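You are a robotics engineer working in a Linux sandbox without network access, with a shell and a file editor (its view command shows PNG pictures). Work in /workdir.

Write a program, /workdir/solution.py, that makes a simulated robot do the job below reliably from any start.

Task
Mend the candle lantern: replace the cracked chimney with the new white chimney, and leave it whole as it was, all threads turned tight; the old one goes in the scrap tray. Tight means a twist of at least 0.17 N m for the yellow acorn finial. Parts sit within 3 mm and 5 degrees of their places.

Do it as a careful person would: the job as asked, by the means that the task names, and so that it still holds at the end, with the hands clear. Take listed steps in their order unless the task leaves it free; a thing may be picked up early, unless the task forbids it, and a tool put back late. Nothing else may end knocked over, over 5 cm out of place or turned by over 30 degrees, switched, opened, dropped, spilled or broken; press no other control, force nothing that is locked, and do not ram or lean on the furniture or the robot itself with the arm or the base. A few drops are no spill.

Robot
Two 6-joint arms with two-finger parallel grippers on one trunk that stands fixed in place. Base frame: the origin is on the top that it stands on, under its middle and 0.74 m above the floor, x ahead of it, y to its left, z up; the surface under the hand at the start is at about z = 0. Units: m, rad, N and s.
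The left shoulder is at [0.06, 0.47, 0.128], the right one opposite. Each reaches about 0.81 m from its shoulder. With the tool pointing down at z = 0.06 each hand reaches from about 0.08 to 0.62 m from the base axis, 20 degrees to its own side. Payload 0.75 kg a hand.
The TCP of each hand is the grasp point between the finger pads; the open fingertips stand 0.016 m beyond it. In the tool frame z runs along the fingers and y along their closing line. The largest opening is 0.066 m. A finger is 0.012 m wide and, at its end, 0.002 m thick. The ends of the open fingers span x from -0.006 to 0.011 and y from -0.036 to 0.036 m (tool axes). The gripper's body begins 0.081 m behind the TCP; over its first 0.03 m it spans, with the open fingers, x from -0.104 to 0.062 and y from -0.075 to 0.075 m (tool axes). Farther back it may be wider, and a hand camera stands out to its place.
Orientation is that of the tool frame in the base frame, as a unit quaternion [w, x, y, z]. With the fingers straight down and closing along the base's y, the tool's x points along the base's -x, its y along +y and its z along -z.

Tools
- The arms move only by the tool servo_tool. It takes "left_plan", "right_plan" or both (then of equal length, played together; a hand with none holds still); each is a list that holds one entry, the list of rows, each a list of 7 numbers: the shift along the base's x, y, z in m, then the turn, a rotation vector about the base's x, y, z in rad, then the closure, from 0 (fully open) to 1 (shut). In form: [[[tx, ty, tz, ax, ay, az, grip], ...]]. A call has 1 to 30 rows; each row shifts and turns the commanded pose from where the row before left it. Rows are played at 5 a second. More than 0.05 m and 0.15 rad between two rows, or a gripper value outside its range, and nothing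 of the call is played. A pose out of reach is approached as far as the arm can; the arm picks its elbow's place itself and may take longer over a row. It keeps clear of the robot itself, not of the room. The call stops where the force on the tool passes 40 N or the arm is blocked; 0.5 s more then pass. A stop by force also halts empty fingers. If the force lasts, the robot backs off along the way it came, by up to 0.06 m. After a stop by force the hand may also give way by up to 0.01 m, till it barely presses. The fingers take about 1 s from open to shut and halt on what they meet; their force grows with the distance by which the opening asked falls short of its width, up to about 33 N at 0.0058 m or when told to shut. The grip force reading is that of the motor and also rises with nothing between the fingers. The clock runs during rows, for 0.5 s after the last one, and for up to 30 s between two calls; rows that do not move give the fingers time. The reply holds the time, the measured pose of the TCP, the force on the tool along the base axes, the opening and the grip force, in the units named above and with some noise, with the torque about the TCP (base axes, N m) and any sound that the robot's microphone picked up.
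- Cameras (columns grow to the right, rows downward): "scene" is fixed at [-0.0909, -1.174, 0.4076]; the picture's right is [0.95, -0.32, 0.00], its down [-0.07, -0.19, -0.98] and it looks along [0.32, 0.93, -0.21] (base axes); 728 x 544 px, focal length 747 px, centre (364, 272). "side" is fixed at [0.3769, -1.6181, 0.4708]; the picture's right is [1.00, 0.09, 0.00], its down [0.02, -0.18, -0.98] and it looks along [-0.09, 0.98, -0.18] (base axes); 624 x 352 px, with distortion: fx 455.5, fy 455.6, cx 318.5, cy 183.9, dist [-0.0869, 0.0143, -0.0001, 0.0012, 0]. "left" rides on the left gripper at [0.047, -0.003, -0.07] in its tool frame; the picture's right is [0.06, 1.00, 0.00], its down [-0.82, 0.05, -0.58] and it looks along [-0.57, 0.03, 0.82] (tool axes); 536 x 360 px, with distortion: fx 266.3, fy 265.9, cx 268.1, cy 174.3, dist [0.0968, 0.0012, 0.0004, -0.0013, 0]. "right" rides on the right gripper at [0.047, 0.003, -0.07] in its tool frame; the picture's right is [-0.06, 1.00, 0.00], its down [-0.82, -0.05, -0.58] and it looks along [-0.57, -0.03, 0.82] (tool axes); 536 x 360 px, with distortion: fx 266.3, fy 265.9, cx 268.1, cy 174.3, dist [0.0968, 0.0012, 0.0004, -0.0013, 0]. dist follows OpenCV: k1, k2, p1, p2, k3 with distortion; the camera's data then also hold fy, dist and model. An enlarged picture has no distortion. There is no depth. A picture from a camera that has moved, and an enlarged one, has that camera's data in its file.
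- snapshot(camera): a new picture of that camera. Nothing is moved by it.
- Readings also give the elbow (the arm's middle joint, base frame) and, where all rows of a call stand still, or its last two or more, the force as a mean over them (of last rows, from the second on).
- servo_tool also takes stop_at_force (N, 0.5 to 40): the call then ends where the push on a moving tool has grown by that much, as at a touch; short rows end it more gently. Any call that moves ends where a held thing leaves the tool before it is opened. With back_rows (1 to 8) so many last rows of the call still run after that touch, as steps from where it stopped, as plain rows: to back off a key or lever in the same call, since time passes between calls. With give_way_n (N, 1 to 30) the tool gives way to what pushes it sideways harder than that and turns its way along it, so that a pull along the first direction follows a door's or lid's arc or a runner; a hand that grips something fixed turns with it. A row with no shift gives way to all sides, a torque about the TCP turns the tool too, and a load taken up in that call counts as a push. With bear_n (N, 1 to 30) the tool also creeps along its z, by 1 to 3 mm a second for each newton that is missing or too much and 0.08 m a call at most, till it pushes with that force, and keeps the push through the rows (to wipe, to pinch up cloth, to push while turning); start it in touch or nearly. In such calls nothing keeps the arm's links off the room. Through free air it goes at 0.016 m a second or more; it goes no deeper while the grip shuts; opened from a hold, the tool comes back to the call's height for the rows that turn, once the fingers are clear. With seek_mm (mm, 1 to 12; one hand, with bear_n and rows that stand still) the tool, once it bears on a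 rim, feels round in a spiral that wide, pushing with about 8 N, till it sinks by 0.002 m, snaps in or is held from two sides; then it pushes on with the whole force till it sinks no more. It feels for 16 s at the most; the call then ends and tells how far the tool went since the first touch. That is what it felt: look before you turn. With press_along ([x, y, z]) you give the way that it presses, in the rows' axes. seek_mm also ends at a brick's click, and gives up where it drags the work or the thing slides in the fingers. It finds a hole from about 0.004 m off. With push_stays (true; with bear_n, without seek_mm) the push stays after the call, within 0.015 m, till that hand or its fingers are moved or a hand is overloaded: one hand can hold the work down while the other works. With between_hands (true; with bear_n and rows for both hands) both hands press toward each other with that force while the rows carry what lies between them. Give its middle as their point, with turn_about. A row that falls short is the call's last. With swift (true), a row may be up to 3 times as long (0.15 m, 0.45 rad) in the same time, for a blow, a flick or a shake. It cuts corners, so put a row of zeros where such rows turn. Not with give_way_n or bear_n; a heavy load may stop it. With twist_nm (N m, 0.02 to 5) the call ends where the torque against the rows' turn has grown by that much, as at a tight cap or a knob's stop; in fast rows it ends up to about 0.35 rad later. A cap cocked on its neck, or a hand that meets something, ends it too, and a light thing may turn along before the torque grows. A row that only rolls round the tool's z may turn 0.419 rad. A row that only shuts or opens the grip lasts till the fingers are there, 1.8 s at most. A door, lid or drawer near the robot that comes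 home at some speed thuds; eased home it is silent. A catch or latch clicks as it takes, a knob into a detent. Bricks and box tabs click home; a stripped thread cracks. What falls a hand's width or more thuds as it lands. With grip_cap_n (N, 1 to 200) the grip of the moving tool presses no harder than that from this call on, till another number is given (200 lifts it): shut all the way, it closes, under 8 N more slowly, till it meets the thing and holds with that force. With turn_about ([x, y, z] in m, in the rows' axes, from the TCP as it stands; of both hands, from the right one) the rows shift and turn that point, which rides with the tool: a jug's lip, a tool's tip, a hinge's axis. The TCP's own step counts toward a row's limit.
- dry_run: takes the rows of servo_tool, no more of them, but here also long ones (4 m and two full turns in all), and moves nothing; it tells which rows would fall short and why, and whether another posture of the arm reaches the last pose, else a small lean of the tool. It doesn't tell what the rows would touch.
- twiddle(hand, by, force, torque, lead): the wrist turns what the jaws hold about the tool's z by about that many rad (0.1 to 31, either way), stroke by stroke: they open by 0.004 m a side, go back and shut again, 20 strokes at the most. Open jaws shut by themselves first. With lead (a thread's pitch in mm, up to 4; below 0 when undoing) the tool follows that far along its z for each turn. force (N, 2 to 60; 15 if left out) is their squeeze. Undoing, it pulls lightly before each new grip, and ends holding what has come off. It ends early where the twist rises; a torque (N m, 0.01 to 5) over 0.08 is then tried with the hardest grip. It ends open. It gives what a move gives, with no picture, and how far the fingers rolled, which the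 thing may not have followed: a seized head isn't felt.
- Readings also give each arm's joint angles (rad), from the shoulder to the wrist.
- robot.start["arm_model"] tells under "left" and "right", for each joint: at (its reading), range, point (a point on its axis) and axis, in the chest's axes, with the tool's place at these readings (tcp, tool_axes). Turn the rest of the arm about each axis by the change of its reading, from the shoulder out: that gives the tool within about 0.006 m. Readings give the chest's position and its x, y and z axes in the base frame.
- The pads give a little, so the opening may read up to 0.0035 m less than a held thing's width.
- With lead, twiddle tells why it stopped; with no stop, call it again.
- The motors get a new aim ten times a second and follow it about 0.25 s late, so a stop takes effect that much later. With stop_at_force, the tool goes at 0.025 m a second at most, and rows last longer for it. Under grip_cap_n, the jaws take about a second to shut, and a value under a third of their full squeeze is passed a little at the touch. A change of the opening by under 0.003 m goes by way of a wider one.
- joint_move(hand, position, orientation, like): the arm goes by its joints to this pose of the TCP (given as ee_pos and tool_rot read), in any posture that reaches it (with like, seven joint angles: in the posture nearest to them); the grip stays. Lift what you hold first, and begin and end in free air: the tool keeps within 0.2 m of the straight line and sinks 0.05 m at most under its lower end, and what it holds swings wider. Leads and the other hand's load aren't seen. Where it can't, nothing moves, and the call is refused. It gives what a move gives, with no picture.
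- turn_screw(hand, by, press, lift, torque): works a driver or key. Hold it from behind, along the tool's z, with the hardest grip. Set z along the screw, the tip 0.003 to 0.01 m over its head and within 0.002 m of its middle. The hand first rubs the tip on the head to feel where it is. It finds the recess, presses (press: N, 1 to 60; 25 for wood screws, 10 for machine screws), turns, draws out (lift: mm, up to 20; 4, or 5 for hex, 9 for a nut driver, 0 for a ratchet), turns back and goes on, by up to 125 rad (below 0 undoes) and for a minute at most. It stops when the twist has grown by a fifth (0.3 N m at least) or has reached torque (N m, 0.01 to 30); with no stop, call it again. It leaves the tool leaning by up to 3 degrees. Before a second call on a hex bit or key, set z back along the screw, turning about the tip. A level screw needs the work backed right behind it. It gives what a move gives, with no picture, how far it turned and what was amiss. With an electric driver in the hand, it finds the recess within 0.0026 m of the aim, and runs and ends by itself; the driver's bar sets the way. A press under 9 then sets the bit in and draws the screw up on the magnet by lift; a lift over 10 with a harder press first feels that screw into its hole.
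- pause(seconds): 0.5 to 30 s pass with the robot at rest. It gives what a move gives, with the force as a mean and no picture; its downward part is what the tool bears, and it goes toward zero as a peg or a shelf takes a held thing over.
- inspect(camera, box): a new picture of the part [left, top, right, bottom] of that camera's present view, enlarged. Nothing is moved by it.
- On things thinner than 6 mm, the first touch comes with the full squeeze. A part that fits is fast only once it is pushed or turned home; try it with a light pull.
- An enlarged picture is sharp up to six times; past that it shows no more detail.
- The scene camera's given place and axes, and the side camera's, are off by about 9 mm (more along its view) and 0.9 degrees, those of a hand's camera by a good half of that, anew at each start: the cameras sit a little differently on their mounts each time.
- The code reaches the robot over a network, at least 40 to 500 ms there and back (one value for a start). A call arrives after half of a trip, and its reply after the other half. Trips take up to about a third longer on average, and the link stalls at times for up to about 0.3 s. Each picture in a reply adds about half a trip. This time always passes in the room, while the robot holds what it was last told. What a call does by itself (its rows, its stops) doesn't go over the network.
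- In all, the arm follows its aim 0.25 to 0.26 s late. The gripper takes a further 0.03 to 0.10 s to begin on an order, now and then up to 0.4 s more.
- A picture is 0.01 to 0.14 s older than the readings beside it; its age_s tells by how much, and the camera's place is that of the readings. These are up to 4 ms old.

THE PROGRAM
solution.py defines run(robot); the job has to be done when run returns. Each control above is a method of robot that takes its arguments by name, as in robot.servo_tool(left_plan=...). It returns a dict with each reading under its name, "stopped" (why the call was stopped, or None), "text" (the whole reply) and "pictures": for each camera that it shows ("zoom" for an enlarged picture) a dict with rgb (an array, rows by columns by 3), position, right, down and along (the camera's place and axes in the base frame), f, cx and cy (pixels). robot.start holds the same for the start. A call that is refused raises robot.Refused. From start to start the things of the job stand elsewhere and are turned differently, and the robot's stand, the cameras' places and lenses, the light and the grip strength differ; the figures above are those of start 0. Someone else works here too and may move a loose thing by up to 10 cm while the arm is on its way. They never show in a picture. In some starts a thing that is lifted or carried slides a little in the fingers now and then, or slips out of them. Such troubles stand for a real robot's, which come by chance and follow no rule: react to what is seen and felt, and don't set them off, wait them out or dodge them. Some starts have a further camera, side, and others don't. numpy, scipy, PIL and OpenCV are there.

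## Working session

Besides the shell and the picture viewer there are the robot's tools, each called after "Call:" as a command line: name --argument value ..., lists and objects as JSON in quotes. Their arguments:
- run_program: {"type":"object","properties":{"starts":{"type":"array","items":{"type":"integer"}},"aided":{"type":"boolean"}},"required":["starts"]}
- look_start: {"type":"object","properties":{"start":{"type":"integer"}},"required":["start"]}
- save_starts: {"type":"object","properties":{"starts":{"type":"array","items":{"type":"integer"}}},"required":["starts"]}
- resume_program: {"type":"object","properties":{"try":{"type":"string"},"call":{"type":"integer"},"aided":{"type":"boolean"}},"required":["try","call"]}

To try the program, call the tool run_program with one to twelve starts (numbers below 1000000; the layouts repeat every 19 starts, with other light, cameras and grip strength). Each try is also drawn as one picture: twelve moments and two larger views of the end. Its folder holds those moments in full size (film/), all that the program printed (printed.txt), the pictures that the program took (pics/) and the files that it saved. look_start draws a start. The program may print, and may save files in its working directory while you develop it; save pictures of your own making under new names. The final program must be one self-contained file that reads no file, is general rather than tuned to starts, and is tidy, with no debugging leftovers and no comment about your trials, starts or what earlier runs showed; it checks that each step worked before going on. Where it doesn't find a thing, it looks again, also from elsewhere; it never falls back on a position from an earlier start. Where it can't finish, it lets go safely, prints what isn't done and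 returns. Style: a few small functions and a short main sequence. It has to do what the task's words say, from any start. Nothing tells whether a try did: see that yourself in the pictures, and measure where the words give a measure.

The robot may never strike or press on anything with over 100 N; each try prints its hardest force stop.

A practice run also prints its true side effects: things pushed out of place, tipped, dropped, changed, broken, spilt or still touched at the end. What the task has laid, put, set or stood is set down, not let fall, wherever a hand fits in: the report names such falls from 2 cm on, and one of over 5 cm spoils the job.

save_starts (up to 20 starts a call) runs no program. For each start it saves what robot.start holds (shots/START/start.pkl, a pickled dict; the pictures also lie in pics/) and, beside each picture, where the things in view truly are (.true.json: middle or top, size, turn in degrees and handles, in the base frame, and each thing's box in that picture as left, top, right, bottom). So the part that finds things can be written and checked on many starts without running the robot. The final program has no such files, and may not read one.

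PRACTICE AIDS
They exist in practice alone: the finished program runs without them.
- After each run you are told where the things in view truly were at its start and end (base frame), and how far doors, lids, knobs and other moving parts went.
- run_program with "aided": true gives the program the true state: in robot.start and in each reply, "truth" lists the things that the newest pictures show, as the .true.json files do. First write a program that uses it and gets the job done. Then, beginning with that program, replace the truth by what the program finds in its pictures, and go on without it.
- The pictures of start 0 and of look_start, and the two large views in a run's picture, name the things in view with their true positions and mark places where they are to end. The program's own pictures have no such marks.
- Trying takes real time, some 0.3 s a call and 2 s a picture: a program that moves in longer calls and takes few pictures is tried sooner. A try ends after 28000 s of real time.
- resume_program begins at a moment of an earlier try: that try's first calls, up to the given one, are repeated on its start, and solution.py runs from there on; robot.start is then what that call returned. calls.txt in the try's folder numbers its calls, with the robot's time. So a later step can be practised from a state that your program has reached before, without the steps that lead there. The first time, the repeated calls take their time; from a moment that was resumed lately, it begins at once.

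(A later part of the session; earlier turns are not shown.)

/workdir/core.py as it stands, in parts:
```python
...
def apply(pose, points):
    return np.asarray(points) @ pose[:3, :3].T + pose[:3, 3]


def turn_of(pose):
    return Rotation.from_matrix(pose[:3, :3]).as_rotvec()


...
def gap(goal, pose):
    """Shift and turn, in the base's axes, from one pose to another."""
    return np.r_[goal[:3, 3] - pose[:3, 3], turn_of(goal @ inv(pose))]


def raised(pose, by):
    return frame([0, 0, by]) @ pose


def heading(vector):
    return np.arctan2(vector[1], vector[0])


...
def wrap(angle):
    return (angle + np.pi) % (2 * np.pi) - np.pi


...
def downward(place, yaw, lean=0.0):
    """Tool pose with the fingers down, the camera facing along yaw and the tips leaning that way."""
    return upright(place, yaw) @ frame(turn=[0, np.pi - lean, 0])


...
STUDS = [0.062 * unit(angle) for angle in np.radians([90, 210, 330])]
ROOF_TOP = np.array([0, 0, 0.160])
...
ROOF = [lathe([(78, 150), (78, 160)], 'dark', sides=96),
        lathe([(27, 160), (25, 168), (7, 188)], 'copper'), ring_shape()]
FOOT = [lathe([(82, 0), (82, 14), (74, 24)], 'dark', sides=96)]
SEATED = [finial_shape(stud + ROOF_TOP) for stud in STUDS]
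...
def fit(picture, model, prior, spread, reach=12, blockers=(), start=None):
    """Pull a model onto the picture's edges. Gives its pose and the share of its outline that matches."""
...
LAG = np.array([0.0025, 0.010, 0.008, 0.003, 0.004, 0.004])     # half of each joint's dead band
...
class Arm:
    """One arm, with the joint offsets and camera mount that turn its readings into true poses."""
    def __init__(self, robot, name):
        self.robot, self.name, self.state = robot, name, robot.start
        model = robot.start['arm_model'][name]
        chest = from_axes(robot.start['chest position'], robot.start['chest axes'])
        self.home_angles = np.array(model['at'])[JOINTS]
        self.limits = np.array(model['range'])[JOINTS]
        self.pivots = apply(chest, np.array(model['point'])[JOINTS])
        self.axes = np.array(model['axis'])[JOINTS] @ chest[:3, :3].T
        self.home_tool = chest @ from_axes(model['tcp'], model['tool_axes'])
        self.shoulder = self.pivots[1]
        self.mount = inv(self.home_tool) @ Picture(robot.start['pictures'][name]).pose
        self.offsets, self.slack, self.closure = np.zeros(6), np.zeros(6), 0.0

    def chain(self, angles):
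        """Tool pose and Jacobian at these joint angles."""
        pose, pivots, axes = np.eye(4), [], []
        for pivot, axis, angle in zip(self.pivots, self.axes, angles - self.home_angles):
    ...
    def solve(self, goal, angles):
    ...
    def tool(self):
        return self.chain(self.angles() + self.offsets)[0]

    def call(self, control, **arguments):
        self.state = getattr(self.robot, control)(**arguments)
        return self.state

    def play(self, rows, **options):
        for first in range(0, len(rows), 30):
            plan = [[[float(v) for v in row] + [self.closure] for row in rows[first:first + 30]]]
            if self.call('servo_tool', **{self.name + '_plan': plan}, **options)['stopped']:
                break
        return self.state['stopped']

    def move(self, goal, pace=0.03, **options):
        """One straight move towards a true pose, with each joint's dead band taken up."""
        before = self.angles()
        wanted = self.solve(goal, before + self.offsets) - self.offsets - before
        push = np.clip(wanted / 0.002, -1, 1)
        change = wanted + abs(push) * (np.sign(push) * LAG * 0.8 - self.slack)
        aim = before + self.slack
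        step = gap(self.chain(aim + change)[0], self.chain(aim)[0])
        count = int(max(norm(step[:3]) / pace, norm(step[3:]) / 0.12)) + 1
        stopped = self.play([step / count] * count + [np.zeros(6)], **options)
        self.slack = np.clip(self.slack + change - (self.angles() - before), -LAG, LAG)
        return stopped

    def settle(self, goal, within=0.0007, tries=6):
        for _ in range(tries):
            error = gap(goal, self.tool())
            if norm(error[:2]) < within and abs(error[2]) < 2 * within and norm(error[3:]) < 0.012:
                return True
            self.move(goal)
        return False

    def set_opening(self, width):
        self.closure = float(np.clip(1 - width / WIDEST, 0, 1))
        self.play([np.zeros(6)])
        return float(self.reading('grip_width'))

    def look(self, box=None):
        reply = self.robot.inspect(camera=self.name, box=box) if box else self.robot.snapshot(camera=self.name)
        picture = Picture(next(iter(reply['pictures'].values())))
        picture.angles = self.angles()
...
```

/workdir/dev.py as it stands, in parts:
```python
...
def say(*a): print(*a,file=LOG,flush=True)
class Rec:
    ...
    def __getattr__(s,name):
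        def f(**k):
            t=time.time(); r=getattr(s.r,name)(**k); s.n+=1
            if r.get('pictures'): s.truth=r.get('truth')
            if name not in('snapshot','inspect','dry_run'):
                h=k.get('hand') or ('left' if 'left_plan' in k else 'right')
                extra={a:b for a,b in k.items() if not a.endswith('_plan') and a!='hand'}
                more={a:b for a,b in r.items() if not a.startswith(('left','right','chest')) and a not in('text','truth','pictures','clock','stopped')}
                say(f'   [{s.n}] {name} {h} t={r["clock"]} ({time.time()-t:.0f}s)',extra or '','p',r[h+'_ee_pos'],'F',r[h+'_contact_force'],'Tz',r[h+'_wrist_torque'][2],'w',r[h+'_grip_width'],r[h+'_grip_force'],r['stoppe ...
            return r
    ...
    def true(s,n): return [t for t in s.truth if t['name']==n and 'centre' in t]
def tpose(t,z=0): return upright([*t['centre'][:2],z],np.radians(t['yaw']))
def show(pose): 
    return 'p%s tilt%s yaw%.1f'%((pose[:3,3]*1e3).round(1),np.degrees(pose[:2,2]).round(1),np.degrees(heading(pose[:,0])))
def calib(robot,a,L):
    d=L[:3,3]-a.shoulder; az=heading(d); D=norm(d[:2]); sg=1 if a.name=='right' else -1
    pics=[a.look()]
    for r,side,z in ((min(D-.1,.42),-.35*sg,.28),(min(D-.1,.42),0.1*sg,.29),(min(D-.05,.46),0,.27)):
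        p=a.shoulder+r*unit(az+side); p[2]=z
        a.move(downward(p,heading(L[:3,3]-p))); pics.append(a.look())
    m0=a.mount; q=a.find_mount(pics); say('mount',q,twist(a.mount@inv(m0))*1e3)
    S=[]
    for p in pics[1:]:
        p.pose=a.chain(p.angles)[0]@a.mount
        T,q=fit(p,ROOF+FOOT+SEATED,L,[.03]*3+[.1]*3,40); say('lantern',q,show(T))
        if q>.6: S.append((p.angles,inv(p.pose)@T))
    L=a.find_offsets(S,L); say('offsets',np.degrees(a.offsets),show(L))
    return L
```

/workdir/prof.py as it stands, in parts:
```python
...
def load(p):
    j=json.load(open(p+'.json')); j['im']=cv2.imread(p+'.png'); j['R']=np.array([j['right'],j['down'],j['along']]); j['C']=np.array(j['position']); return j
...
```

```bash
cd /workdir && ls runs runs/007_start2 runs/007_start14 && cat runs/007_start14/log.txt | cut -c1-260 | tail -30; cat runs/007_start2/log.txt | cut -c1-230 | tail -70
```

```text
runs:
002_start15
003_start15
004_start11
004_start13
004_start2
004_start6
005_start3
006_start15
007_start14
007_start2

runs/007_start14:
calls.txt
film
film.png
log.txt
pics
printed.txt
solution.py

runs/007_start2:
calls.txt
film
film.png
log.txt
pics
printed.txt
solution.py
mount 0.9186602870813397 [-0.8106  0.3807  0.9361  5.3087  1.049  -2.9564]
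lantern 0.8722627737226277 p[259.  -67.4   4.9] tilt[ 1.  -0.7] yaw-108.6
lantern 0.8389261744966443 p[256.  -75.5   2.4] tilt[ 1.3 -0.4] yaw-108.4
lantern 0.8153846153846154 p[254.7 -74.6   3.6] tilt[ 1.3 -0.3] yaw-108.4
offsets [ 0.0048  0.4009  0.1618 -1.159  -0.8325 -1.8607] p[264.6 -73.    0. ] tilt[ 0. -0.] yaw-106.8
   [9] servo_tool right t=17.1 (2s)  p [0.2163, -0.116, 0.2288] F [3.9, 7.9, 2.0] Tz 0.01 w 0.0657 0.1  
   [10] servo_tool right t=18.4 (1s)  p [0.2144, -0.1152, 0.2115] F [3.2, 6.7, 1.3] Tz 0.01 w 0.0657 0.0  
   [11] servo_tool right t=19.8 (1s)  p [0.2136, -0.1155, 0.2137] F [2.9, 7.8, 2.5] Tz 0.01 w 0.0657 0.0  
   [12] servo_tool right t=21.1 (1s)  p [0.2142, -0.1158, 0.2136] F [1.1, 4.1, 1.9] Tz -0.01 w 0.0657 0.0  
err [ 0.3094 -0.6079  0.0021 -4.9205  0.6482 -2.6378]
0.7959697732997482 p[263.7 -72.4   0.6] tilt[ 0.2 -0.1] yaw-106.8
   [14] servo_tool right t=23.5 (1s)  p [0.2133, -0.1176, 0.1869] F [-0.3, 1.4, 1.4] Tz 0.0 w 0.0657 0.1  
   [15] servo_tool right t=24.9 (1s)  p [0.2146, -0.1178, 0.1853] F [-2.6, -5.8, -1.9] Tz 0.0 w 0.0657 0.0  
   [16] servo_tool right t=26.3 (1s)  p [0.214, -0.1171, 0.1864] F [-2.2, -5.1, -1.6] Tz 0.03 w 0.0657 0.1  
   [17] servo_tool right t=27.7 (1s)  p [0.2144, -0.1163, 0.1864] F [-2.5, -5.1, -2.8] Tz 0.01 w 0.0657 0.1  
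err [ 0.026   0.2909 -0.1755 -2.8281 -2.8828 -0.9736]
0.7553956834532374 p[263.4 -72.2   0.7] tilt[ 0.2 -0.2] yaw-106.7
FIN [0.214, -0.114, 0.175] -107.0 0 [0.16, 0.191] LAN [([0.259, -0.071, 0.084], -107.0, 0)] p[ 219.1 -115.5  182.8] tilt[-0.2  0.2] yaw-114.1
   [19] twiddle right t=100.4 (83s) {'by': -6, 'force': 25, 'lead': -1.5} p [0.2156, -0.116, 0.1923] F [0.8, 0.4, 0.1] Tz -0.01 w 0.0657 0.0  {'fingers rolled': -6.004, 'strokes': 4}
FIN [0.214, -0.116, 0.177] -118.0 0 [0.161, 0.192] LAN [([0.258, -0.072, 0.084], -106.0, 0)] p[ 220.3 -115.2  188.7] tilt[0.2 0.4] yaw-132.5
   [21] twiddle right t=152.6 (55s) {'by': -6, 'force': 25, 'lead': -1.5} p [0.2112, -0.1183, 0.1967] F [0.0, 1.0, 0.8] Tz 0.01 w 0.0656 0.2  {'fingers rolled': -6.004, 'strokes': 3}
FIN [0.215, -0.114, 0.178] -134.0 0 [0.162, 0.193] LAN [([0.258, -0.07, 0.084], -105.0, 0)] p[ 216.  -117.4  193.1] tilt[0.2 0.2] yaw30.7
   [23] twiddle right t=230.9 (60s) {'by': -6, 'force': 25, 'lead': -1.5} p [0.2128, -0.1152, 0.1998] F [-0.1, -0.5, 1.3] Tz 0.0 w 0.0656 0.0  {'fingers rolled': -4.363, 'strokes': 4}
FIN [0.214, -0.111, 0.179] 114.0 0 [0.163, 0.194] LAN [([0.258, -0.067, 0.084], -105.0, 0)] p[ 217.6 -114.3  196.2] tilt[ 0.4 -0. ] yaw63.5
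   [25] twiddle right t=299.9 (76s) {'by': -6, 'force': 25, 'lead': -1.5} p [0.2127, -0.1131, 0.2002] F [2.3, 3.5, 2.7] Tz 0.0 w 0.0371 0.0  {'fingers rolled': -6.004, 'strokes': 6}
FIN [0.212, -0.111, 0.18] 96.0 0 [0.164, 0.195] LAN [([0.256, -0.067, 0.084], -105.0, 0)] p[ 217.5 -112.2  196.6] tilt[-0.1 -0.1] yaw13.9
   [27] twiddle right t=334.9 (28s) {'by': -6, 'force': 25, 'lead': -1.5} p [0.2106, -0.1145, 0.2007] F [0.9, 0.3, 1.3] Tz -0.02 w 0.037 0.1  {'fingers rolled': -6.004, 'strokes': 3}
FIN [0.212, -0.112, 0.181] 74.0 0 [0.166, 0.197] LAN [([0.255, -0.068, 0.084], -104.0, 0)] p[ 215.4 -113.6  197.1] tilt[-0.2 -0.6] yaw-4.1
   [29] twiddle right t=368.3 (37s) {'by': -6, 'force': 25, 'lead': -1.5} p [0.2116, -0.1147, 0.2016] F [0.4, -0.4, 0.8] Tz 0.02 w 0.037 0.1  {'fingers rolled': -6.004, 'strokes': 3}
FIN [0.212, -0.113, 0.182] 54.0 0 [0.167, 0.198] LAN [([0.255, -0.068, 0.084], -104.0, 0)] p[ 216.4 -113.8  197.9] tilt[-0.5 -0.6] yaw-21.7
   [11] servo_tool right t=19.4 (1s)  p [0.2197, -0.0537, 0.2098] F [1.9, 4.8, -1.8] Tz -0.01 w 0.0659 0.1  
err [-0.1197  0.0698 -0.0625 -2.3544  0.6987 -1.3762]
0.745945945945946 p[222.9   4.3   0.8] tilt[-0.1 -0. ] yaw-71.2
   [13] servo_tool right t=21.1 (1s)  p [0.2198, -0.055, 0.183] F [2.4, 5.9, 3.2] Tz -0.02 w 0.0659 0.0  
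   [14] servo_tool right t=22.2 (1s)  p [0.2195, -0.055, 0.183] F [-0.5, -1.1, -2.5] Tz 0.0 w 0.0659 0.1  
   [15] servo_tool right t=23.3 (1s)  p [0.2195, -0.0549, 0.1831] F [-0.7, -1.4, -1.4] Tz 0.0 w 0.0659 0.0  
err [ 0.0768  0.6377 -0.6051 -2.2953  0.7708  0.4319]
0.7791878172588832 p[222.7   4.2   0.7] tilt[-0.  -0.1] yaw-71.3
FIN [0.221, -0.061, 0.175] -72.0 0 [0.16, 0.191] LAN [([0.234, -0.001, 0.084], -72.0, 0)] p[210.6 -57.3 183.4] tilt[0.  0.1] yaw-110.0
right hand would fall short: row 16, 17, 18, 19, 20, 21, 22, 23, 24, 25 (row 16: joint 6 at its end (1 is at the shoulder); short by 0.001 m and 0.157 rad; another posture of the arm reaches the last pose)
right hand would fall short: row 16, 17, 18, 19, 20, 21, 22, 23, 24, 25 (row 16: joint 6 at its end (1 is at the shoulder); short by 0.002 m and 0.122 rad; another posture of the arm reaches the last pose)
   [19] servo_tool right t=25.9 (1s)  p [0.2192, -0.0558, 0.1836] F [-1.9, -5.2, -4.3] Tz -0.02 w 0.0331 0.0  
   [20] servo_tool right t=27.6 (2s)  p [0.2186, -0.0554, 0.1859] F [-2.3, -7.7, -3.5] Tz 0.02 w 0.0331 0.0  
   [21] servo_tool right t=28.7 (2s)  p [0.2189, -0.0552, 0.1862] F [-2.3, -7.1, 0.9] Tz -0.01 w 0.0237 32.9  
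   [22] servo_tool right t=29.6 (2s)  p [0.219, -0.0551, 0.1862] F [-1.6, -5.1, 0.2] Tz -0.1 w 0.0237 33.3  
   [23] servo_tool right t=30.4 (2s)  p [0.219, -0.0551, 0.1862] F [-1.4, -4.6, 1.0] Tz -0.04 w 0.0237 33.5  
   [24] servo_tool right t=31.4 (2s)  p [0.219, -0.055, 0.1862] F [-1.2, -6.1, -0.2] Tz -0.05 w 0.0237 33.4  
   [25] servo_tool right t=33.6 (4s)  p [0.2185, -0.055, 0.1872] F [-2.5, -6.7, 0.0] Tz -0.05 w 0.0235 32.8  
FIN [0.22, -0.063, 0.176] 111.0 0 [0.161, 0.192] LAN [([0.233, -0.003, 0.084], -72.0, 0)] p[209.6 -57.5 187.7] tilt[-0.  -4.3] yaw-22.2
   [27] servo_tool right t=35.0 (2s)  p [0.2187, -0.055, 0.1872] F [0.1, -0.2, 0.5] Tz -0.03 w 0.0333 0.0  
   [28] servo_tool right t=37.3 (2s)  p [0.2184, -0.0562, 0.1874] F [-2.0, -6.7, -1.4] Tz 0.0 w 0.0333 0.0  
FIN [0.222, -0.065, 0.176] 112.0 0 [0.161, 0.192] LAN [([0.234, -0.004, 0.084], -71.0, 0)] p[209.5 -58.7 188.2] tilt[-1.2 -6.8] yaw159.0
   [30] servo_tool right t=38.7 (2s)  p [0.2183, -0.0556, 0.1874] F [-3.7, -7.9, -0.2] Tz 0.02 w 0.0236 33.1  
   [31] servo_tool right t=40.9 (6s)  p [0.2227, -0.0555, 0.1904] F [-1.2, -8.9, -3.0] Tz -0.01 w 0.0235 32.5  
FIN [0.221, -0.064, 0.177] -69.0 0 [0.161, 0.192] LAN [([0.235, -0.004, 0.084], -72.0, 0)] p[213.8 -57.9 191.4] tilt[-2.3 -8.8] yaw-22.7
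   [33] servo_tool right t=42.3 (2s)  p [0.2188, -0.0539, 0.1895] F [-1.3, -5.1, -0.8] Tz 0.0 w 0.033 0.1  
   [34] servo_tool right t=44.6 (4s)  p [0.2175, -0.055, 0.1887] F [-3.6, -8.0, -1.3] Tz 0.02 w 0.033 0.0  
FIN [0.222, -0.064, 0.177] -112.0 0 [0.161, 0.192] LAN [([0.269, -0.024, 0.084], -110.0, 0)] p[208.7 -57.5 189.9] tilt[ -3.  -11.2] yaw158.8
   [36] servo_tool right t=46.2 (2s)  p [0.2175, -0.0546, 0.1887] F [-1.8, -7.1, 0.0] Tz 0.0 w 0.0239 32.8  
   [37] servo_tool right t=48.8 (5s)  p [0.2259, -0.0569, 0.1898] F [3.8, 6.8, 3.0] Tz -0.02 w 0.0002 26.0 stopped in row 8 (right hand): the held thing left the tool; the commanded pose is now the measured one {'stopped in row 8 
FIN [0.214, -0.056, 0.177] 24.0 0 [0.162, 0.193] LAN [([0.264, -0.02, 0.084], -114.0, 0)] p[217.2 -59.2 191.2] tilt[ -4.  -13.1] yaw-28.4
   [39] servo_tool right t=50.5 (3s)  p [0.225, -0.0583, 0.1918] F [-1.1, -1.9, -0.3] Tz -0.04 w 0.0327 0.0  
   [40] servo_tool right t=52.8 (5s)  p [0.2185, -0.0562, 0.1936] F [-6.5, -9.2, -2.7] Tz 0.08 w 0.0328 0.0  
FIN [0.246, -0.049, 0.177] 29.0 0 [0.162, 0.193] LAN [([0.293, -0.009, 0.084], -109.0, 0)] p[210.  -58.6 195.3] tilt[ -4.7 -15.6] yaw153.3
   [42] servo_tool right t=54.4 (2s)  p [0.2249, -0.0579, 0.1932] F [-0.7, -1.8, 1.3] Tz -0.02 w 0.0002 25.3  
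   [43] servo_tool right t=56.7 (2s)  p [0.2255, -0.0588, 0.1925] F [-1.8, -3.5, 0.2] Tz -0.02 w 0.0002 25.3  
FIN [0.246, -0.049, 0.177] 29.0 0 [0.162, 0.193] LAN [([0.293, -0.009, 0.084], -109.0, 0)] p[217.1 -61.1 194.4] tilt[ -6.  -17.5] yaw-28.7
   [45] servo_tool right t=58.4 (3s)  p [0.2239, -0.0595, 0.1943] F [-4.3, -8.1, 2.6] Tz -0.05 w 0.0319 0.1  
   [46] servo_tool right t=60.8 (4s)  p [0.2213, -0.057, 0.1929] F [-2.8, -5.5, -1.8] Tz 0.03 w 0.0329 0.6  
FIN [0.251, -0.048, 0.177] 32.0 0 [0.162, 0.193] LAN [([0.296, -0.007, 0.084], -108.0, 0)] p[213.2 -59.4 195.1] tilt[ -6.9 -20.8] yaw153.4
   [48] servo_tool right t=62.4 (2s)  p [0.2242, -0.0575, 0.1929] F [-0.8, -0.5, 0.2] Tz 0.0 w 0.0 26.0  
   [49] servo_tool right t=64.8 (2s)  p [0.2258, -0.0585, 0.1938] F [-3.1, -10.1, -2.6] Tz -0.03 w 0.0 26.1  
FIN [0.251, -0.048, 0.177] 32.0 0 [0.162, 0.193] LAN [([0.296, -0.007, 0.084], -108.0, 0)] p[218.  -60.8 196.2] tilt[ -7.9 -22.8] yaw-28.0
   [51] servo_tool right t=66.4 (2s)  p [0.2242, -0.0593, 0.1954] F [-4.0, -6.1, 4.1] Tz -0.06 w 0.0318 0.0  
   [52] servo_tool right t=68.8 (3s)  p [0.222, -0.0572, 0.1934] F [0.9, 3.7, 4.1] Tz 0.06 w 0.033 0.2  
FIN [0.252, -0.049, 0.177] 35.0 0 [0.162, 0.193] LAN [([0.298, -0.006, 0.084], -107.0, 0)] p[214.5 -59.6 196. ] tilt[ -8.  -25.3] yaw154.0
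   [54] servo_tool right t=70.4 (2s)  p [0.2237, -0.0589, 0.1937] F [-3.6, -10.0, -3.5] Tz 0.04 w 0.0002 25.4  
   [55] servo_tool right t=71.5 (1s)  p [0.2248, -0.0587, 0.1928] F [-1.1, -5.4, -1.0] Tz 0.04 w 0.0002 25.8  
FIN [0.252, -0.049, 0.177] 35.0 0 [0.162, 0.193] LAN [([0.298, -0.007, 0.084], -107.0, 0)] p[217.3 -61.  195.5] tilt[ -8.5 -25.4] yaw172.6
   [57] servo_tool right t=73.0 (1s)  p [0.2247, -0.059, 0.1929] F [-4.1, -8.8, -1.9] Tz -0.01 w 0.0331 0.0  
   [58] servo_tool right t=74.7 (2s)  p [0.2202, -0.0583, 0.1909] F [-2.0, -1.9, 0.1] Tz 0.04 w 0.0324 0.1  
FIN [0.258, -0.06, 0.177] 43.0 0 [0.162, 0.193] LAN [([0.299, -0.013, 0.084], -101.0, 0)] p[212.7 -60.7 193.5] tilt[ -7.6 -26.3] yaw82.7
   [60] servo_tool right t=76.3 (2s)  p [0.224, -0.06, 0.1902] F [1.7, 6.2, 3.9] Tz 0.01 w 0.0 26.0  
   [61] servo_tool right t=78.0 (1s)  p [0.2236, -0.0611, 0.1872] F [1.3, 2.7, 0.9] Tz 0.0 w 0.0 26.5  
FIN [0.258, -0.06, 0.177] 43.0 0 [0.162, 0.193] LAN [([0.299, -0.013, 0.084], -101.0, 0)] p[216.1 -63.3 190. ] tilt[ -8.8 -26.5] yaw169.1
   [63] servo_tool right t=79.6 (1s)  p [0.2234, -0.0617, 0.1875] F [-0.3, -0.4, -0.4] Tz 0.01 w 0.0327 0.0  
   [64] servo_tool right t=81.1 (2s)  p [0.2206, -0.0621, 0.1855] F [2.6, 8.6, 2.6] Tz 0.02 w 0.033 0.0  
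FIN [0.259, -0.064, 0.177] 46.0 0 [0.162, 0.193] LAN [([0.299, -0.016, 0.084], -100.0, 0)] p[213.1 -64.4 188.2] tilt[ -7.9 -27.6] yaw99.4
   [66] servo_tool right t=82.6 (1s)  p [0.2217, -0.0631, 0.1836] F [1.4, 7.5, 1.8] Tz -0.02 w 0.0 25.8  
   [67] servo_tool right t=84.1 (2s)  p [0.2227, -0.0657, 0.1836] F [1.6, 2.6, 0.9] Tz 0.01 w 0.0 26.2  
FIN [0.259, -0.064, 0.177] 46.0 0 [0.162, 0.193] LAN [([0.299, -0.016, 0.084], -100.0, 0)] p[215.2 -67.9 186.5] tilt[ -9.4 -27.4] yaw162.5
   [69] servo_tool right t=85.7 (1s)  p [0.2226, -0.0657, 0.1836] F [0.1, 3.4, 0.3] Tz -0.02 w 0.0333 0.0  
   [70] servo_tool right t=87.2 (3s)  p [0.2207, -0.0662, 0.1839] F [0.3, 3.3, 1.1] Tz 0.02 w 0.0327 0.0  
FIN [0.261, -0.066, 0.177] 47.0 0 [0.162, 0.193] LAN [([0.3, -0.018, 0.084], -99.0, 0)] p[213.2 -68.4 186.7] tilt[ -8.6 -28.3] yaw99.4
   [72] servo_tool right t=88.8 (2s)  p [0.2211, -0.0665, 0.1838] F [2.6, 5.0, 2.2] Tz -0.01 w 0.0 25.8  
   [73] servo_tool right t=90.1 (2s)  p [0.222, -0.0685, 0.1866] F [1.0, 2.3, 2.9] Tz 0.01 w 0.0 25.9  
FIN [0.261, -0.066, 0.177] 47.0 0 [0.162, 0.193] LAN [([0.3, -0.018, 0.084], -99.0, 0)] p[214.5 -70.6 189.5] tilt[ -9.3 -27.8] yaw159.0
   [75] servo_tool right t=91.8 (1s)  p [0.2215, -0.0691, 0.1839] F [2.0, 6.2, 4.3] Tz -0.02 w 0.033 0.1  
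   [76] servo_tool right t=93.3 (3s)  p [0.2186, -0.0691, 0.1829] F [1.7, 7.7, 3.6] Tz 0.02 w 0.0328 0.1  
FIN [0.263, -0.069, 0.177] 48.0 0 [0.162, 0.193] LAN [([0.301, -0.02, 0.084], -98.0, 0)] p[211.1 -71.3 185.8] tilt[ -8.8 -28.9] yaw78.1
```

View /workdir/start0/pics/000_scene.png

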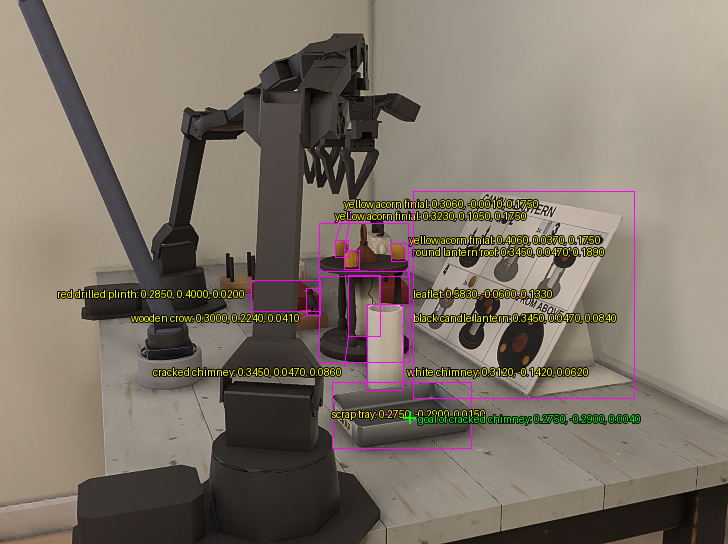

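```bash
cd /workdir && python3 - <<'E'
s=open('core.py').read()
i=s.index("    def call(self, control"); j=s.index("    def settle(self")
new='''    def call(self, control, **arguments):
        self.state = getattr(self.robot, control)(**arguments)
        return self.state

    def play(self, path, **options):
        """Lead the commanded joint angles along a path. Gives the reason if it was stopped."""
        for first in range(0, len(path), 30):
            part = path[first:first + 30]
            poses = [self.chain(angles)[0] for angles in [self.aim, *part]]
            rows = [[*map(float, gap(new, old)), self.closure] for old, new in zip(poses, poses[1:])]
            trail = self.aim - self.angles()
            stopped = self.call('servo_tool', **{self.name + '_plan': [rows]}, **options)['stopped']
            self.aim = self.angles() if stopped else part[-1]
            self.slack = np.clip(self.slack + self.aim - self.angles() - trail, -LAG, LAG)
            if stopped:
                return stopped

    def jump(self, goal):
        """Go through free air by the joints; the commanded pose is known exactly from then on."""
        self.aim = self.posture(goal)
        self.call('joint_move', hand=self.name, position=goal[:3, 3].tolist(),
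                  orientation=np.roll(Rotation.from_rotvec(turn_of(goal)).as_quat(), 1).tolist(),
                  like=np.insert(self.aim, 2, 0).tolist())

    def posture(self, goal):
        """True joint angles for a tool pose, with the elbow up and the wrist unwound."""
        away = goal[:3, 3] - self.shoulder
        seed = self.rest + [wrap(heading(away) - self.rest_heading) * self.axes[0, 2], 0, 0, 0, 0, 0]
        seed[5] = wrap(heading(away) - heading(-goal[:, 0]))
        angles = self.solve(goal, seed)
        angles[5] = wrap(angles[5])
        return angles

    def move(self, goal, pace=0.03, **options):
        """One straight move towards a true pose, with each joint's dead band taken up."""
        wanted = self.posture(goal) - self.offsets - self.angles()
        push = np.clip(wanted / 0.002, -1, 1)
        change = wanted + abs(push) * (np.sign(push) * LAG * 0.8 - self.slack)
        start, end = self.chain(self.aim)[0], self.chain(self.aim + change)[0]
        count = int(max(norm(gap(end, start)[:3]) / pace, abs(change).sum() / 0.13)) + 1
        path = []
        for share in np.arange(1, count + 1) / count:
            angles = self.aim + share * change
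            pose = self.chain(angles)[0]
            pose[:3, 3] = start[:3, 3] + share * (end - start)[:3, 3]
            path.append(self.solve(pose, angles))
        return self.play(path + path[-1:], **options)

    def roll(self, by, rise=0.0, pace=0.4, **options):
        """Turn the last joint alone, while the hand rises evenly."""
        end = self.solve(raised(self.chain(self.aim)[0], rise), self.aim) + [0, 0, 0, 0, 0, by]
        return self.play(list(np.linspace(self.aim, end, int(abs(by) / pace) + 2)[1:]), **options)

'''
s=s[:i]+new+s[j:]
s=s.replace("        self.play([np.zeros(6)])\n        return float","        self.play([self.aim])\n        return float")
s=s.replace("        self.offsets, self.slack, self.closure = np.zeros(6), np.zeros(6), 0.0\n",
"""        self.offsets, self.slack, self.closure = np.zeros(6), np.zeros(6), 0.0
        self.aim = self.angles()
        self.rest = np.array([0, 0.2, 1.0, 0, 1.9, 0])
        self.rest_heading = heading(self.chain(self.rest)[0][:3, 3] - self.shoulder)
""")
open('core.py','w').write(s)
E
cat > t7.py <<'E'
from core import *
import pickle
np.set_printoptions(precision=3,suppress=True,linewidth=200)
class R: pass
r=R(); r.start=pickle.load(open('shots/0/start.pkl','rb'))
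for n in('left','right'):
    a=Arm(r,n); print(a.axes,a.limits,a.home_angles,a.aim,a.rest_heading,a.chain(a.rest)[0])
    for p,y in(([.3,0,.2],0),([.3,0,.2],1.5),([.3,.45*(1 if n=='left' else -1),.31],0),([.3,0,.2],3)):
        g=downward(p,y); q=a.posture(g); print(q,abs(gap(g,a.chain(q)[0])).max(), heading(np.array(p)-a.shoulder)-y)
E
python3 t7.py
```

```text
[[ 0.     0.    -1.   ]
 [ 0.871  0.492  0.   ]
 [ 0.871  0.492  0.   ]
 [-0.451  0.797 -0.403]
 [ 0.871  0.492 -0.001]
 [ 0.008 -0.012  1.   ]] [[-3.054  3.054]
 [-1.815  1.222]
 [ 0.035  3.107]
 [-3.054  3.054]
 [-1.833  2.199]
 [-3.054  3.054]] [1.056 0.363 0.793 0.001 2.    1.052] [1.056 0.362 0.794 0.    1.999 1.051] 0.00022336368107833037 [[-0.999 -0.001  0.042  0.466]
 [-0.001  1.     0.     0.47 ]
 [-0.042 -0.    -0.999  0.319]
 [ 0.     0.     0.     1.   ]]
[1.098 0.701 0.597 0.001 1.844 1.098] 4.394909584870543e-08 -1.0985055977137999
[1.098 0.699 0.6   0.001 1.842 2.598] 4.1054920458875925e-05 -2.5985055977137996
[ 0.083 -0.354  1.656  0.     1.841  0.083] 1.8318391131755263e-07 -0.08310676339265989
[ 1.099  0.699  0.6   -0.001  1.842 -2.185] 4.1030461628245156e-05 -4.0985055977138
[[ 0.     0.     1.   ]
 [-0.867  0.499  0.   ]
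 [-0.867  0.499  0.   ]
 [ 0.467  0.811  0.352]
 [-0.867  0.499  0.001]
 [-0.009 -0.014 -1.   ]] [[-3.054  3.054]
 [-1.815  1.222]
 [ 0.035  3.107]
 [-3.054  3.054]
 [-1.833  2.199]
 [-3.054  3.054]] [1.048 0.266 0.945 0.001 1.947 1.044] [1.048 0.266 0.944 0.001 1.948 1.044] 7.381921977050569e-05 [[-0.999  0.001  0.042  0.466]
 [ 0.001  1.     0.    -0.47 ]
 [-0.042  0.    -0.999  0.319]
 [ 0.     0.     0.     1.   ]]
[1.099 0.7   0.598 0.001 1.844 1.098] 2.701135946706068e-06 1.0985055977137999
[ 1.098  0.7    0.598 -0.     1.844 -0.402] 2.7210695362489545e-06 -0.40149440228620015
[ 0.083 -0.354  1.656  0.     1.841  0.082] 1.844906803993851e-07 0.08310676339265989
[ 1.099  0.701  0.597 -0.001  1.843 -1.902] 2.7313977525311728e-06 -1.9014944022862001
```

```bash
cd /workdir && python3 - <<'E'
s=open('core.py').read()
s=s.replace("""        self.rest = np.array([0, 0.2, 1.0, 0, 1.9, 0])
        self.rest_heading = heading(self.chain(self.rest)[0][:3, 3] - self.shoulder)
""","""        self.sense = np.sign(self.axes[5] @ self.home_tool[:3, 2])
""")
s=s.replace("""        away = goal[:3, 3] - self.shoulder
        seed = self.rest + [wrap(heading(away) - self.rest_heading) * self.axes[0, 2], 0, 0, 0, 0, 0]
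        seed[5] = wrap(heading(away) - heading(-goal[:, 0]))
        angles = self.solve(goal, seed)
""","""        away = heading(goal[:3, 3] - self.shoulder)
        seed = [self.sense * away, 0.2, 1.0, 0, 1.7, self.sense * wrap(away - heading(-goal[:, 0]))]
        angles = self.solve(goal, np.array(seed))
""")
s=s.replace("+ [0, 0, 0, 0, 0, by]","+ [0, 0, 0, 0, 0, self.sense * by]")
open('core.py','w').write(s)
d=open('dev.py').read()
d=d.replace("""    pics=[a.look()]
    for r,side,z""","""    pics=[a.look()]; first=True
    for r,side,z""").replace("a.move(downward(p,heading(L[:3,3]-p))); pics","(a.jump if first else a.move)(downward(p,heading(L[:3,3]-p))); first=False; pics")
d=d.replace("""'p',r[h+'_ee_pos'],""","""'q',r[h+'_joint angles'][:2]+r[h+'_joint angles'][3:],""").replace("""'F',r[h+'_contact_force']""","""'z',r[h+'_ee_pos'][2],'F',r[h+'_contact_force']""")
open('dev.py','w').write(d)
E
cat > exp.py <<'E'
def run(robot):
    robot=Rec(robot); L=tpose(robot.true('black candle lantern')[0])
    b=Arm(robot,'left'); b.jump(downward([.33,.45,.31],0)); say(b.aim-b.angles())
    a=Arm(robot,'right'); L=calib(robot,a,L); say(a.aim-a.angles())
    k=int(np.argmin([norm((apply(L,s)-a.shoulder)[:2]) for s in STUDS]))
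    S=apply(L,STUDS[k]+ROOF_TOP); yaw=heading(S-a.shoulder)
    def over(z,y=0): return downward(S+[0,0,z],yaw+y)
    def fin():
        f=min(robot.true('yellow acorn finial'),key=lambda t:norm((t['centre']-S)[:2])); l=robot.true('black candle lantern')
        say('FIN',f['centre'],f['yaw'],f['tilt'],f['foot_top_z'],'LAN',[(x['centre'],x['yaw'],x['tilt']) for x in l],show(a.tool()))
    a.move(over(.07)); 
    for z in (.05,.022):
        a.settle(over(z)); say('err',gap(over(z),a.tool())*1e3)
        T,q=fit(a.look(),ROOF+FOOT+SEATED,L,[.01,.01,.002,.005,.005,.05],8); say(q,show(T)); L=T; S=apply(L,STUDS[k]+ROOF_TOP)
    fin()
    a.set_opening(.035); a.roll(2.9); a.settle(over(.022,-2.9))
    for i in range(10):
        a.set_opening(0)
        a.roll(-5.8,.00115)
        a.look(); fin()
        a.set_opening(.035); a.roll(5.8); a.look(); fin()
E
cat core.py dev.py exp.py > solution.py; python3 t7.py | tail -4
```

```text
Traceback (most recent call last):
  File "/workdir/t7.py", line 7, in <module>
    a=Arm(r,n); print(a.axes,a.limits,a.home_angles,a.aim,a.rest_heading,a.chain(a.rest)[0])
                                                          ^^^^^^^^^^^^^^
AttributeError: 'Arm' object has no attribute 'rest_heading'
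```

Call:
run_program --starts '[14]' --aided true

```text
start 14: the program ran to its end; ended at 156 s after 81 calls; force stops 0; side effects: none; picture: runs/008_start14/film.png
truly, at the start (base frame, m): black candle lantern middle [0.259, -0.071, 0.084], turned -107.0 degrees; white chimney middle [0.436, -0.043, 0.062], turned 113.0 degrees; round lantern roof middle [0.259, -0.071, 0.189], turned -107.0 degrees; yellow acorn finial middle [0.319, -0.089, 0.175], turned -107.0 degrees; yellow acorn finial middle [0.245, -0.011, 0.175], turned -107.0 degrees; yellow acorn finial middle [0.214, -0.114, 0.175], turned -107.0 degrees; cracked chimney middle [0.259, -0.071, 0.086], turned -107.0 degrees; scrap tray top [0.294, -0.337, 0.004], turned 105.0 degrees; black dowel leg middle [0.301, 0.464, 0.048], turned -90.0 degrees; woolly sheep body middle [0.405, 0.495, 0.03], turned -90.0 degrees; black dowel leg middle [0.301, 0.516, 0.048], turned -90.0 degrees; black dowel leg middle [0.249, 0.464, 0.048], turned -90.0 degrees; black dowel leg middle [0.249, 0.516, 0.048], turned -90.0 degrees; scrap tray middle [0.294, -0.337, 0.015], turned 105.0 degrees; red drilled plinth middle [0.335, 0.3, 0.02], turned -90.0 degrees; finished sample sheep middle [0.565, 0.32, 0.097], turned -102.0 degrees
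truly, at the end (base frame, m): black candle lantern middle [0.256, -0.066, 0.084], turned -103.0 degrees; white chimney middle [0.436, -0.043, 0.062], turned 113.0 degrees; round lantern roof middle [0.256, -0.066, 0.189], turned -103.0 degrees; yellow acorn finial middle [0.316, -0.081, 0.175], turned -103.0 degrees; yellow acorn finial middle [0.238, -0.007, 0.175], turned -103.0 degrees; yellow acorn finial middle [0.213, -0.111, 0.183], turned -77.0 degrees; cracked chimney middle [0.256, -0.066, 0.086], turned -103.0 degrees; scrap tray top [0.294, -0.337, 0.004], turned 105.0 degrees; black dowel leg middle [0.301, 0.464, 0.048], turned -90.0 degrees; black dowel leg middle [0.301, 0.516, 0.048], turned -90.0 degrees; black dowel leg middle [0.249, 0.464, 0.048], turned -90.0 degrees; black dowel leg middle [0.249, 0.516, 0.048], turned -90.0 degrees; woolly sheep body middle [0.405, 0.495, 0.03], turned -90.0 degrees; black sheep head middle [0.26, 0.142, 0.041], turned -90.0 degrees; scrap tray middle [0.294, -0.337, 0.015], turned 105.0 degrees; wooden crow middle [0.35, 0.124, 0.041], turned -90.0 degrees
```

```bash
cd /workdir && cut -c1-200 runs/008_start14/log.txt | grep -v "w 0.03[45]" | head -80
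```

```text
   [1] joint_move left t=1.2 (1s) {'position': [0.33, 0.45, 0.31], 'orientation': [6.123233995736766e-17, 0.0, 1.0, 0.0], 'like': [0.0743712994306399, -0.258989114998144, 0.0, 1.5721173791120369, -4.3
[ 0.0041 -0.0199  0.0042  0.003  -0.0006  0.0028]
   [3] joint_move right t=4.2 (1s) {'position': [0.3112077988105598, -0.23210530893354234, 0.28], 'orientation': [6.123233995736766e-17, -0.8087883643155575, 0.5880998059409347, 4.952400407733354e-17]
   [5] servo_tool right t=9.4 (2s)  q [1.211, -0.024, 1.401, -0.002, 1.77, 0.421] z 0.2874 F [-2.5, -5.6, -3.9] Tz 0.03 w 0.0657 0.1  
   [7] servo_tool right t=12.6 (2s)  q [1.114, 0.147, 1.25, 0.0, 1.751, -0.005] z 0.2684 F [-3.1, -4.6, -3.0] Tz -0.03 w 0.0657 0.1  
mount 0.9186602870813397 [-0.8139  0.3822  0.9332  5.3083  0.96   -2.9297]
lantern 0.8768115942028986 p[259.1 -66.9   5.3] tilt[ 1.1 -0.8] yaw-108.1
lantern 0.8316831683168316 p[256.  -75.4   2.4] tilt[ 1.3 -0.4] yaw-108.5
lantern 0.8256880733944955 p[255.3 -73.5   3.5] tilt[ 1.2 -0.4] yaw-108.4
offsets [-0.0007  0.4546  0.0945 -1.2092 -0.795  -1.7717] p[265.2 -72.9   0. ] tilt[ 0. -0.] yaw-106.7
[-0.0025  0.0003 -0.026   0.0017  0.0041  0.0012]
   [9] servo_tool right t=16.9 (3s)  q [1.147, 0.098, 1.442, 0.016, 1.611, 0.031] z 0.2308 F [3.2, 8.1, 2.7] Tz 0.05 w 0.0657 0.0  
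   [10] servo_tool right t=18.4 (1s)  q [1.147, 0.098, 1.491, 0.021, 1.56, 0.026] z 0.2163 F [3.2, 5.0, 2.6] Tz -0.05 w 0.0657 0.1  
   [11] servo_tool right t=19.8 (1s)  q [1.147, 0.098, 1.504, 0.024, 1.545, 0.026] z 0.212 F [1.7, 4.6, 2.6] Tz 0.04 w 0.0657 0.0  
   [12] servo_tool right t=21.2 (1s)  q [1.147, 0.096, 1.506, 0.024, 1.545, 0.026] z 0.2114 F [1.7, 5.4, 2.5] Tz -0.01 w 0.0657 0.0  
   [13] servo_tool right t=22.5 (1s)  q [1.147, 0.096, 1.506, 0.023, 1.545, 0.031] z 0.2115 F [1.8, 5.0, -0.2] Tz -0.05 w 0.0657 0.2  
   [14] servo_tool right t=23.8 (1s)  q [1.147, 0.093, 1.506, 0.023, 1.546, 0.031] z 0.2128 F [0.8, 2.9, -1.5] Tz 0.01 w 0.0657 0.1  
err [-0.0753 -0.5231  0.8336 -2.0388 -2.1439  0.8312]
0.8020050125313283 p[264.  -72.4   0.3] tilt[ 0.2 -0.1] yaw-106.8
   [16] servo_tool right t=26.1 (1s)  q [1.148, 0.096, 1.593, 0.019, 1.45, 0.03] z 0.1854 F [-0.8, 0.6, 3.4] Tz -0.01 w 0.0657 0.1  
err [-0.4289 -0.1003  0.6229 -3.6232  3.8849 -1.1686]
0.7464114832535885 p[263.9 -72.2   0.9] tilt[ 0.2 -0.1] yaw-106.9
FIN [0.214, -0.114, 0.175] -107.0 0 [0.16, 0.191] LAN [([0.259, -0.071, 0.084], -107.0, 0)] p[ 219.9 -115.   181.8] tilt[0.2 0.2] yaw-114.2
   [22] servo_tool right t=35.2 (2s)  q [1.148, 0.099, 1.585, 0.023, 1.459, 2.934] z 0.1866 F [-0.1, -0.5, 0.2] Tz 0.0 w 0.0238 32.6  
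   [23] servo_tool right t=39.2 (8s)  q [1.15, 0.099, 1.58, 0.023, 1.466, -2.859] z 0.1886 F [0.5, -1.2, -1.1] Tz 0.01 w 0.0234 33.4  
FIN [0.213, -0.114, 0.177] -140.0 0 [0.162, 0.193] LAN [([0.258, -0.072, 0.085], -107.0, 0)] p[ 218.6 -114.3  185. ] tilt[-0.1  0. ] yaw51.4
FIN [0.212, -0.114, 0.177] -140.0 0 [0.161, 0.192] LAN [([0.257, -0.072, 0.084], -107.0, 0)] p[ 218.4 -113.2  185.9] tilt[0.  0.4] yaw79.9
   [28] servo_tool right t=47.2 (2s)  q [1.154, 0.098, 1.578, 0.023, 1.461, 2.939] z 0.1898 F [1.0, 5.4, 2.8] Tz 0.0 w 0.0235 33.5  
   [29] servo_tool right t=51.1 (8s)  q [1.152, 0.098, 1.574, 0.021, 1.468, -2.857] z 0.1908 F [-0.8, -2.9, -2.7] Tz 0.01 w 0.0235 33.1  
FIN [0.212, -0.115, 0.178] -169.0 0 [0.162, 0.193] LAN [([0.256, -0.072, 0.084], -106.0, 0)] p[ 218.8 -113.8  187.2] tilt[0.1 0.2] yaw51.4
FIN [0.212, -0.115, 0.178] -169.0 0 [0.162, 0.193] LAN [([0.256, -0.072, 0.084], -106.0, 0)] p[ 219.1 -113.8  188.1] tilt[0.1 0.3] yaw79.7
   [34] servo_tool right t=59.2 (2s)  q [1.154, 0.096, 1.573, 0.024, 1.464, 2.937] z 0.1917 F [-0.5, -0.8, 0.6] Tz -0.01 w 0.0232 32.6  
   [35] servo_tool right t=63.2 (7s)  q [1.15, 0.096, 1.571, 0.023, 1.473, -2.859] z 0.1928 F [-0.8, -1.1, 0.8] Tz -0.03 w 0.0232 32.5  
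FIN [0.211, -0.116, 0.179] 161.0 0 [0.163, 0.194] LAN [([0.254, -0.072, 0.084], -104.0, 0)] p[ 218.7 -114.1  189.2] tilt[0.  0.3] yaw51.4
FIN [0.209, -0.113, 0.179] 122.0 0 [0.163, 0.194] LAN [([0.253, -0.07, 0.084], -106.0, 0)] p[ 218.9 -113.6  190. ] tilt[0.1 0.5] yaw79.7
   [40] servo_tool right t=71.1 (2s)  q [1.159, 0.096, 1.567, 0.024, 1.477, 2.932] z 0.1939 F [0.0, 1.8, 1.9] Tz 0.06 w 0.0234 32.9  
   [41] servo_tool right t=75.1 (6s)  q [1.152, 0.094, 1.566, 0.024, 1.475, -2.854] z 0.1949 F [0.1, 0.6, -0.9] Tz -0.04 w 0.0234 33.0  
FIN [0.212, -0.113, 0.18] 94.0 0 [0.164, 0.195] LAN [([0.255, -0.068, 0.084], -104.0, 0)] p[ 218.8 -112.9  191.3] tilt[0.2 0.6] yaw51.2
FIN [0.212, -0.113, 0.18] 94.0 0 [0.164, 0.195] LAN [([0.255, -0.068, 0.084], -104.0, 0)] p[ 218.4 -113.   192.6] tilt[0.1 0.5] yaw79.8
   [46] servo_tool right t=83.1 (1s)  q [1.154, 0.094, 1.56, 0.023, 1.482, 2.939] z 0.1963 F [-1.7, -2.7, 0.5] Tz -0.01 w 0.0235 32.8  
   [47] servo_tool right t=87.3 (6s)  q [1.152, 0.093, 1.559, 0.021, 1.477, -2.848] z 0.1972 F [1.6, 4.2, 1.3] Tz -0.04 w 0.0235 33.4  
FIN [0.213, -0.112, 0.181] 66.0 0 [0.166, 0.197] LAN [([0.256, -0.067, 0.084], -103.0, 0)] p[ 219.5 -111.9  193.6] tilt[0.5 0.9] yaw50.9
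FIN [0.213, -0.112, 0.181] 65.0 0 [0.166, 0.197] LAN [([0.256, -0.067, 0.084], -103.0, 0)] p[ 218.2 -113.6  194. ] tilt[0.1 0.5] yaw79.5
   [52] servo_tool right t=96.3 (2s)  q [1.152, 0.093, 1.557, 0.023, 1.485, 2.939] z 0.1977 F [-1.5, -3.1, 0.8] Tz -0.01 w 0.0234 32.8  
   [53] servo_tool right t=100.2 (7s)  q [1.152, 0.091, 1.553, 0.023, 1.489, -2.854] z 0.1992 F [-1.7, -3.8, -0.1] Tz -0.03 w 0.0231 32.9  
FIN [0.213, -0.112, 0.182] 37.0 0 [0.167, 0.198] LAN [([0.256, -0.067, 0.084], -103.0, 0)] p[ 218.2 -113.3  195.6] tilt[0.2 0.6] yaw51.3
FIN [0.213, -0.112, 0.182] 37.0 0 [0.167, 0.198] LAN [([0.256, -0.067, 0.084], -103.0, 0)] p[ 218.4 -113.1  196.9] tilt[0.2 0.6] yaw79.5
   [58] servo_tool right t=108.6 (2s)  q [1.154, 0.093, 1.548, 0.023, 1.492, 2.939] z 0.2006 F [-1.5, -4.5, 0.4] Tz 0.01 w 0.0228 32.9  
   [59] servo_tool right t=112.6 (6s)  q [1.154, 0.091, 1.548, 0.023, 1.491, -2.855] z 0.2014 F [-0.3, -0.8, 1.1] Tz -0.02 w 0.0228 33.0  
FIN [0.213, -0.111, 0.183] 8.0 1 [0.167, 0.199] LAN [([0.256, -0.067, 0.084], -103.0, 0)] p[ 218.4 -112.6  197.8] tilt[0.3 0.8] yaw51.4
FIN [0.213, -0.111, 0.183] 8.0 0 [0.167, 0.198] LAN [([0.256, -0.067, 0.084], -103.0, 0)] p[ 218.7 -112.7  198.6] tilt[0.2 0.7] yaw80.0
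   [64] servo_tool right t=120.9 (2s)  q [1.154, 0.091, 1.545, 0.021, 1.496, 2.937] z 0.2022 F [-0.2, -0.6, -0.1] Tz -0.04 w 0.0231 33.4  
   [65] servo_tool right t=124.9 (7s)  q [1.154, 0.091, 1.545, 0.023, 1.497, -2.859] z 0.2025 F [-1.0, -0.9, 0.7] Tz 0.0 w 0.0231 33.1  
FIN [0.213, -0.111, 0.183] -20.0 1 [0.167, 0.199] LAN [([0.256, -0.066, 0.084], -104.0, 0)] p[ 218.3 -112.8  198.9] tilt[0.3 0.7] yaw51.5
FIN [0.213, -0.111, 0.183] -20.0 0 [0.167, 0.198] LAN [([0.256, -0.066, 0.084], -104.0, 0)] p[ 219.  -112.9  199.1] tilt[0.3 0.6] yaw79.7
   [70] servo_tool right t=133.1 (2s)  q [1.154, 0.091, 1.543, 0.019, 1.497, 2.936] z 0.2027 F [-0.7, 1.9, -0.2] Tz -0.01 w 0.0232 33.3  
   [71] servo_tool right t=137.1 (8s)  q [1.154, 0.091, 1.543, 0.021, 1.499, -2.859] z 0.2029 F [-0.7, -1.4, -1.7] Tz -0.02 w 0.0231 33.0  
FIN [0.213, -0.111, 0.183] -49.0 2 [0.167, 0.199] LAN [([0.256, -0.066, 0.084], -103.0, 0)] p[ 218.4 -113.   199.3] tilt[0.3 0.7] yaw51.5
FIN [0.213, -0.111, 0.183] -49.0 0 [0.167, 0.198] LAN [([0.256, -0.066, 0.084], -103.0, 0)] p[ 218.6 -113.4  200.5] tilt[0.2 0.6] yaw79.7
   [76] servo_tool right t=145.1 (1s)  q [1.152, 0.091, 1.538, 0.023, 1.504, 2.937] z 0.2043 F [-0.5, -2.6, 0.1] Tz -0.01 w 0.023 33.2  
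   [77] servo_tool right t=149.0 (8s)  q [1.152, 0.091, 1.538, 0.023, 1.506, -2.857] z 0.2046 F [-2.2, -2.7, -2.8] Tz 0.01 w 0.023 33.0  
FIN [0.213, -0.111, 0.183] -77.0 0 [0.168, 0.199] LAN [([0.256, -0.066, 0.084], -103.0, 0)] p[ 218.4 -113.1  201. ] tilt[0.2 0.6] yaw51.5
FIN [0.213, -0.111, 0.183] -77.0 0 [0.167, 0.198] LAN [([0.256, -0.066, 0.084], -103.0, 0)] p[ 218.6 -112.8  202.4] tilt[0.3 0.6] yaw80.0
```

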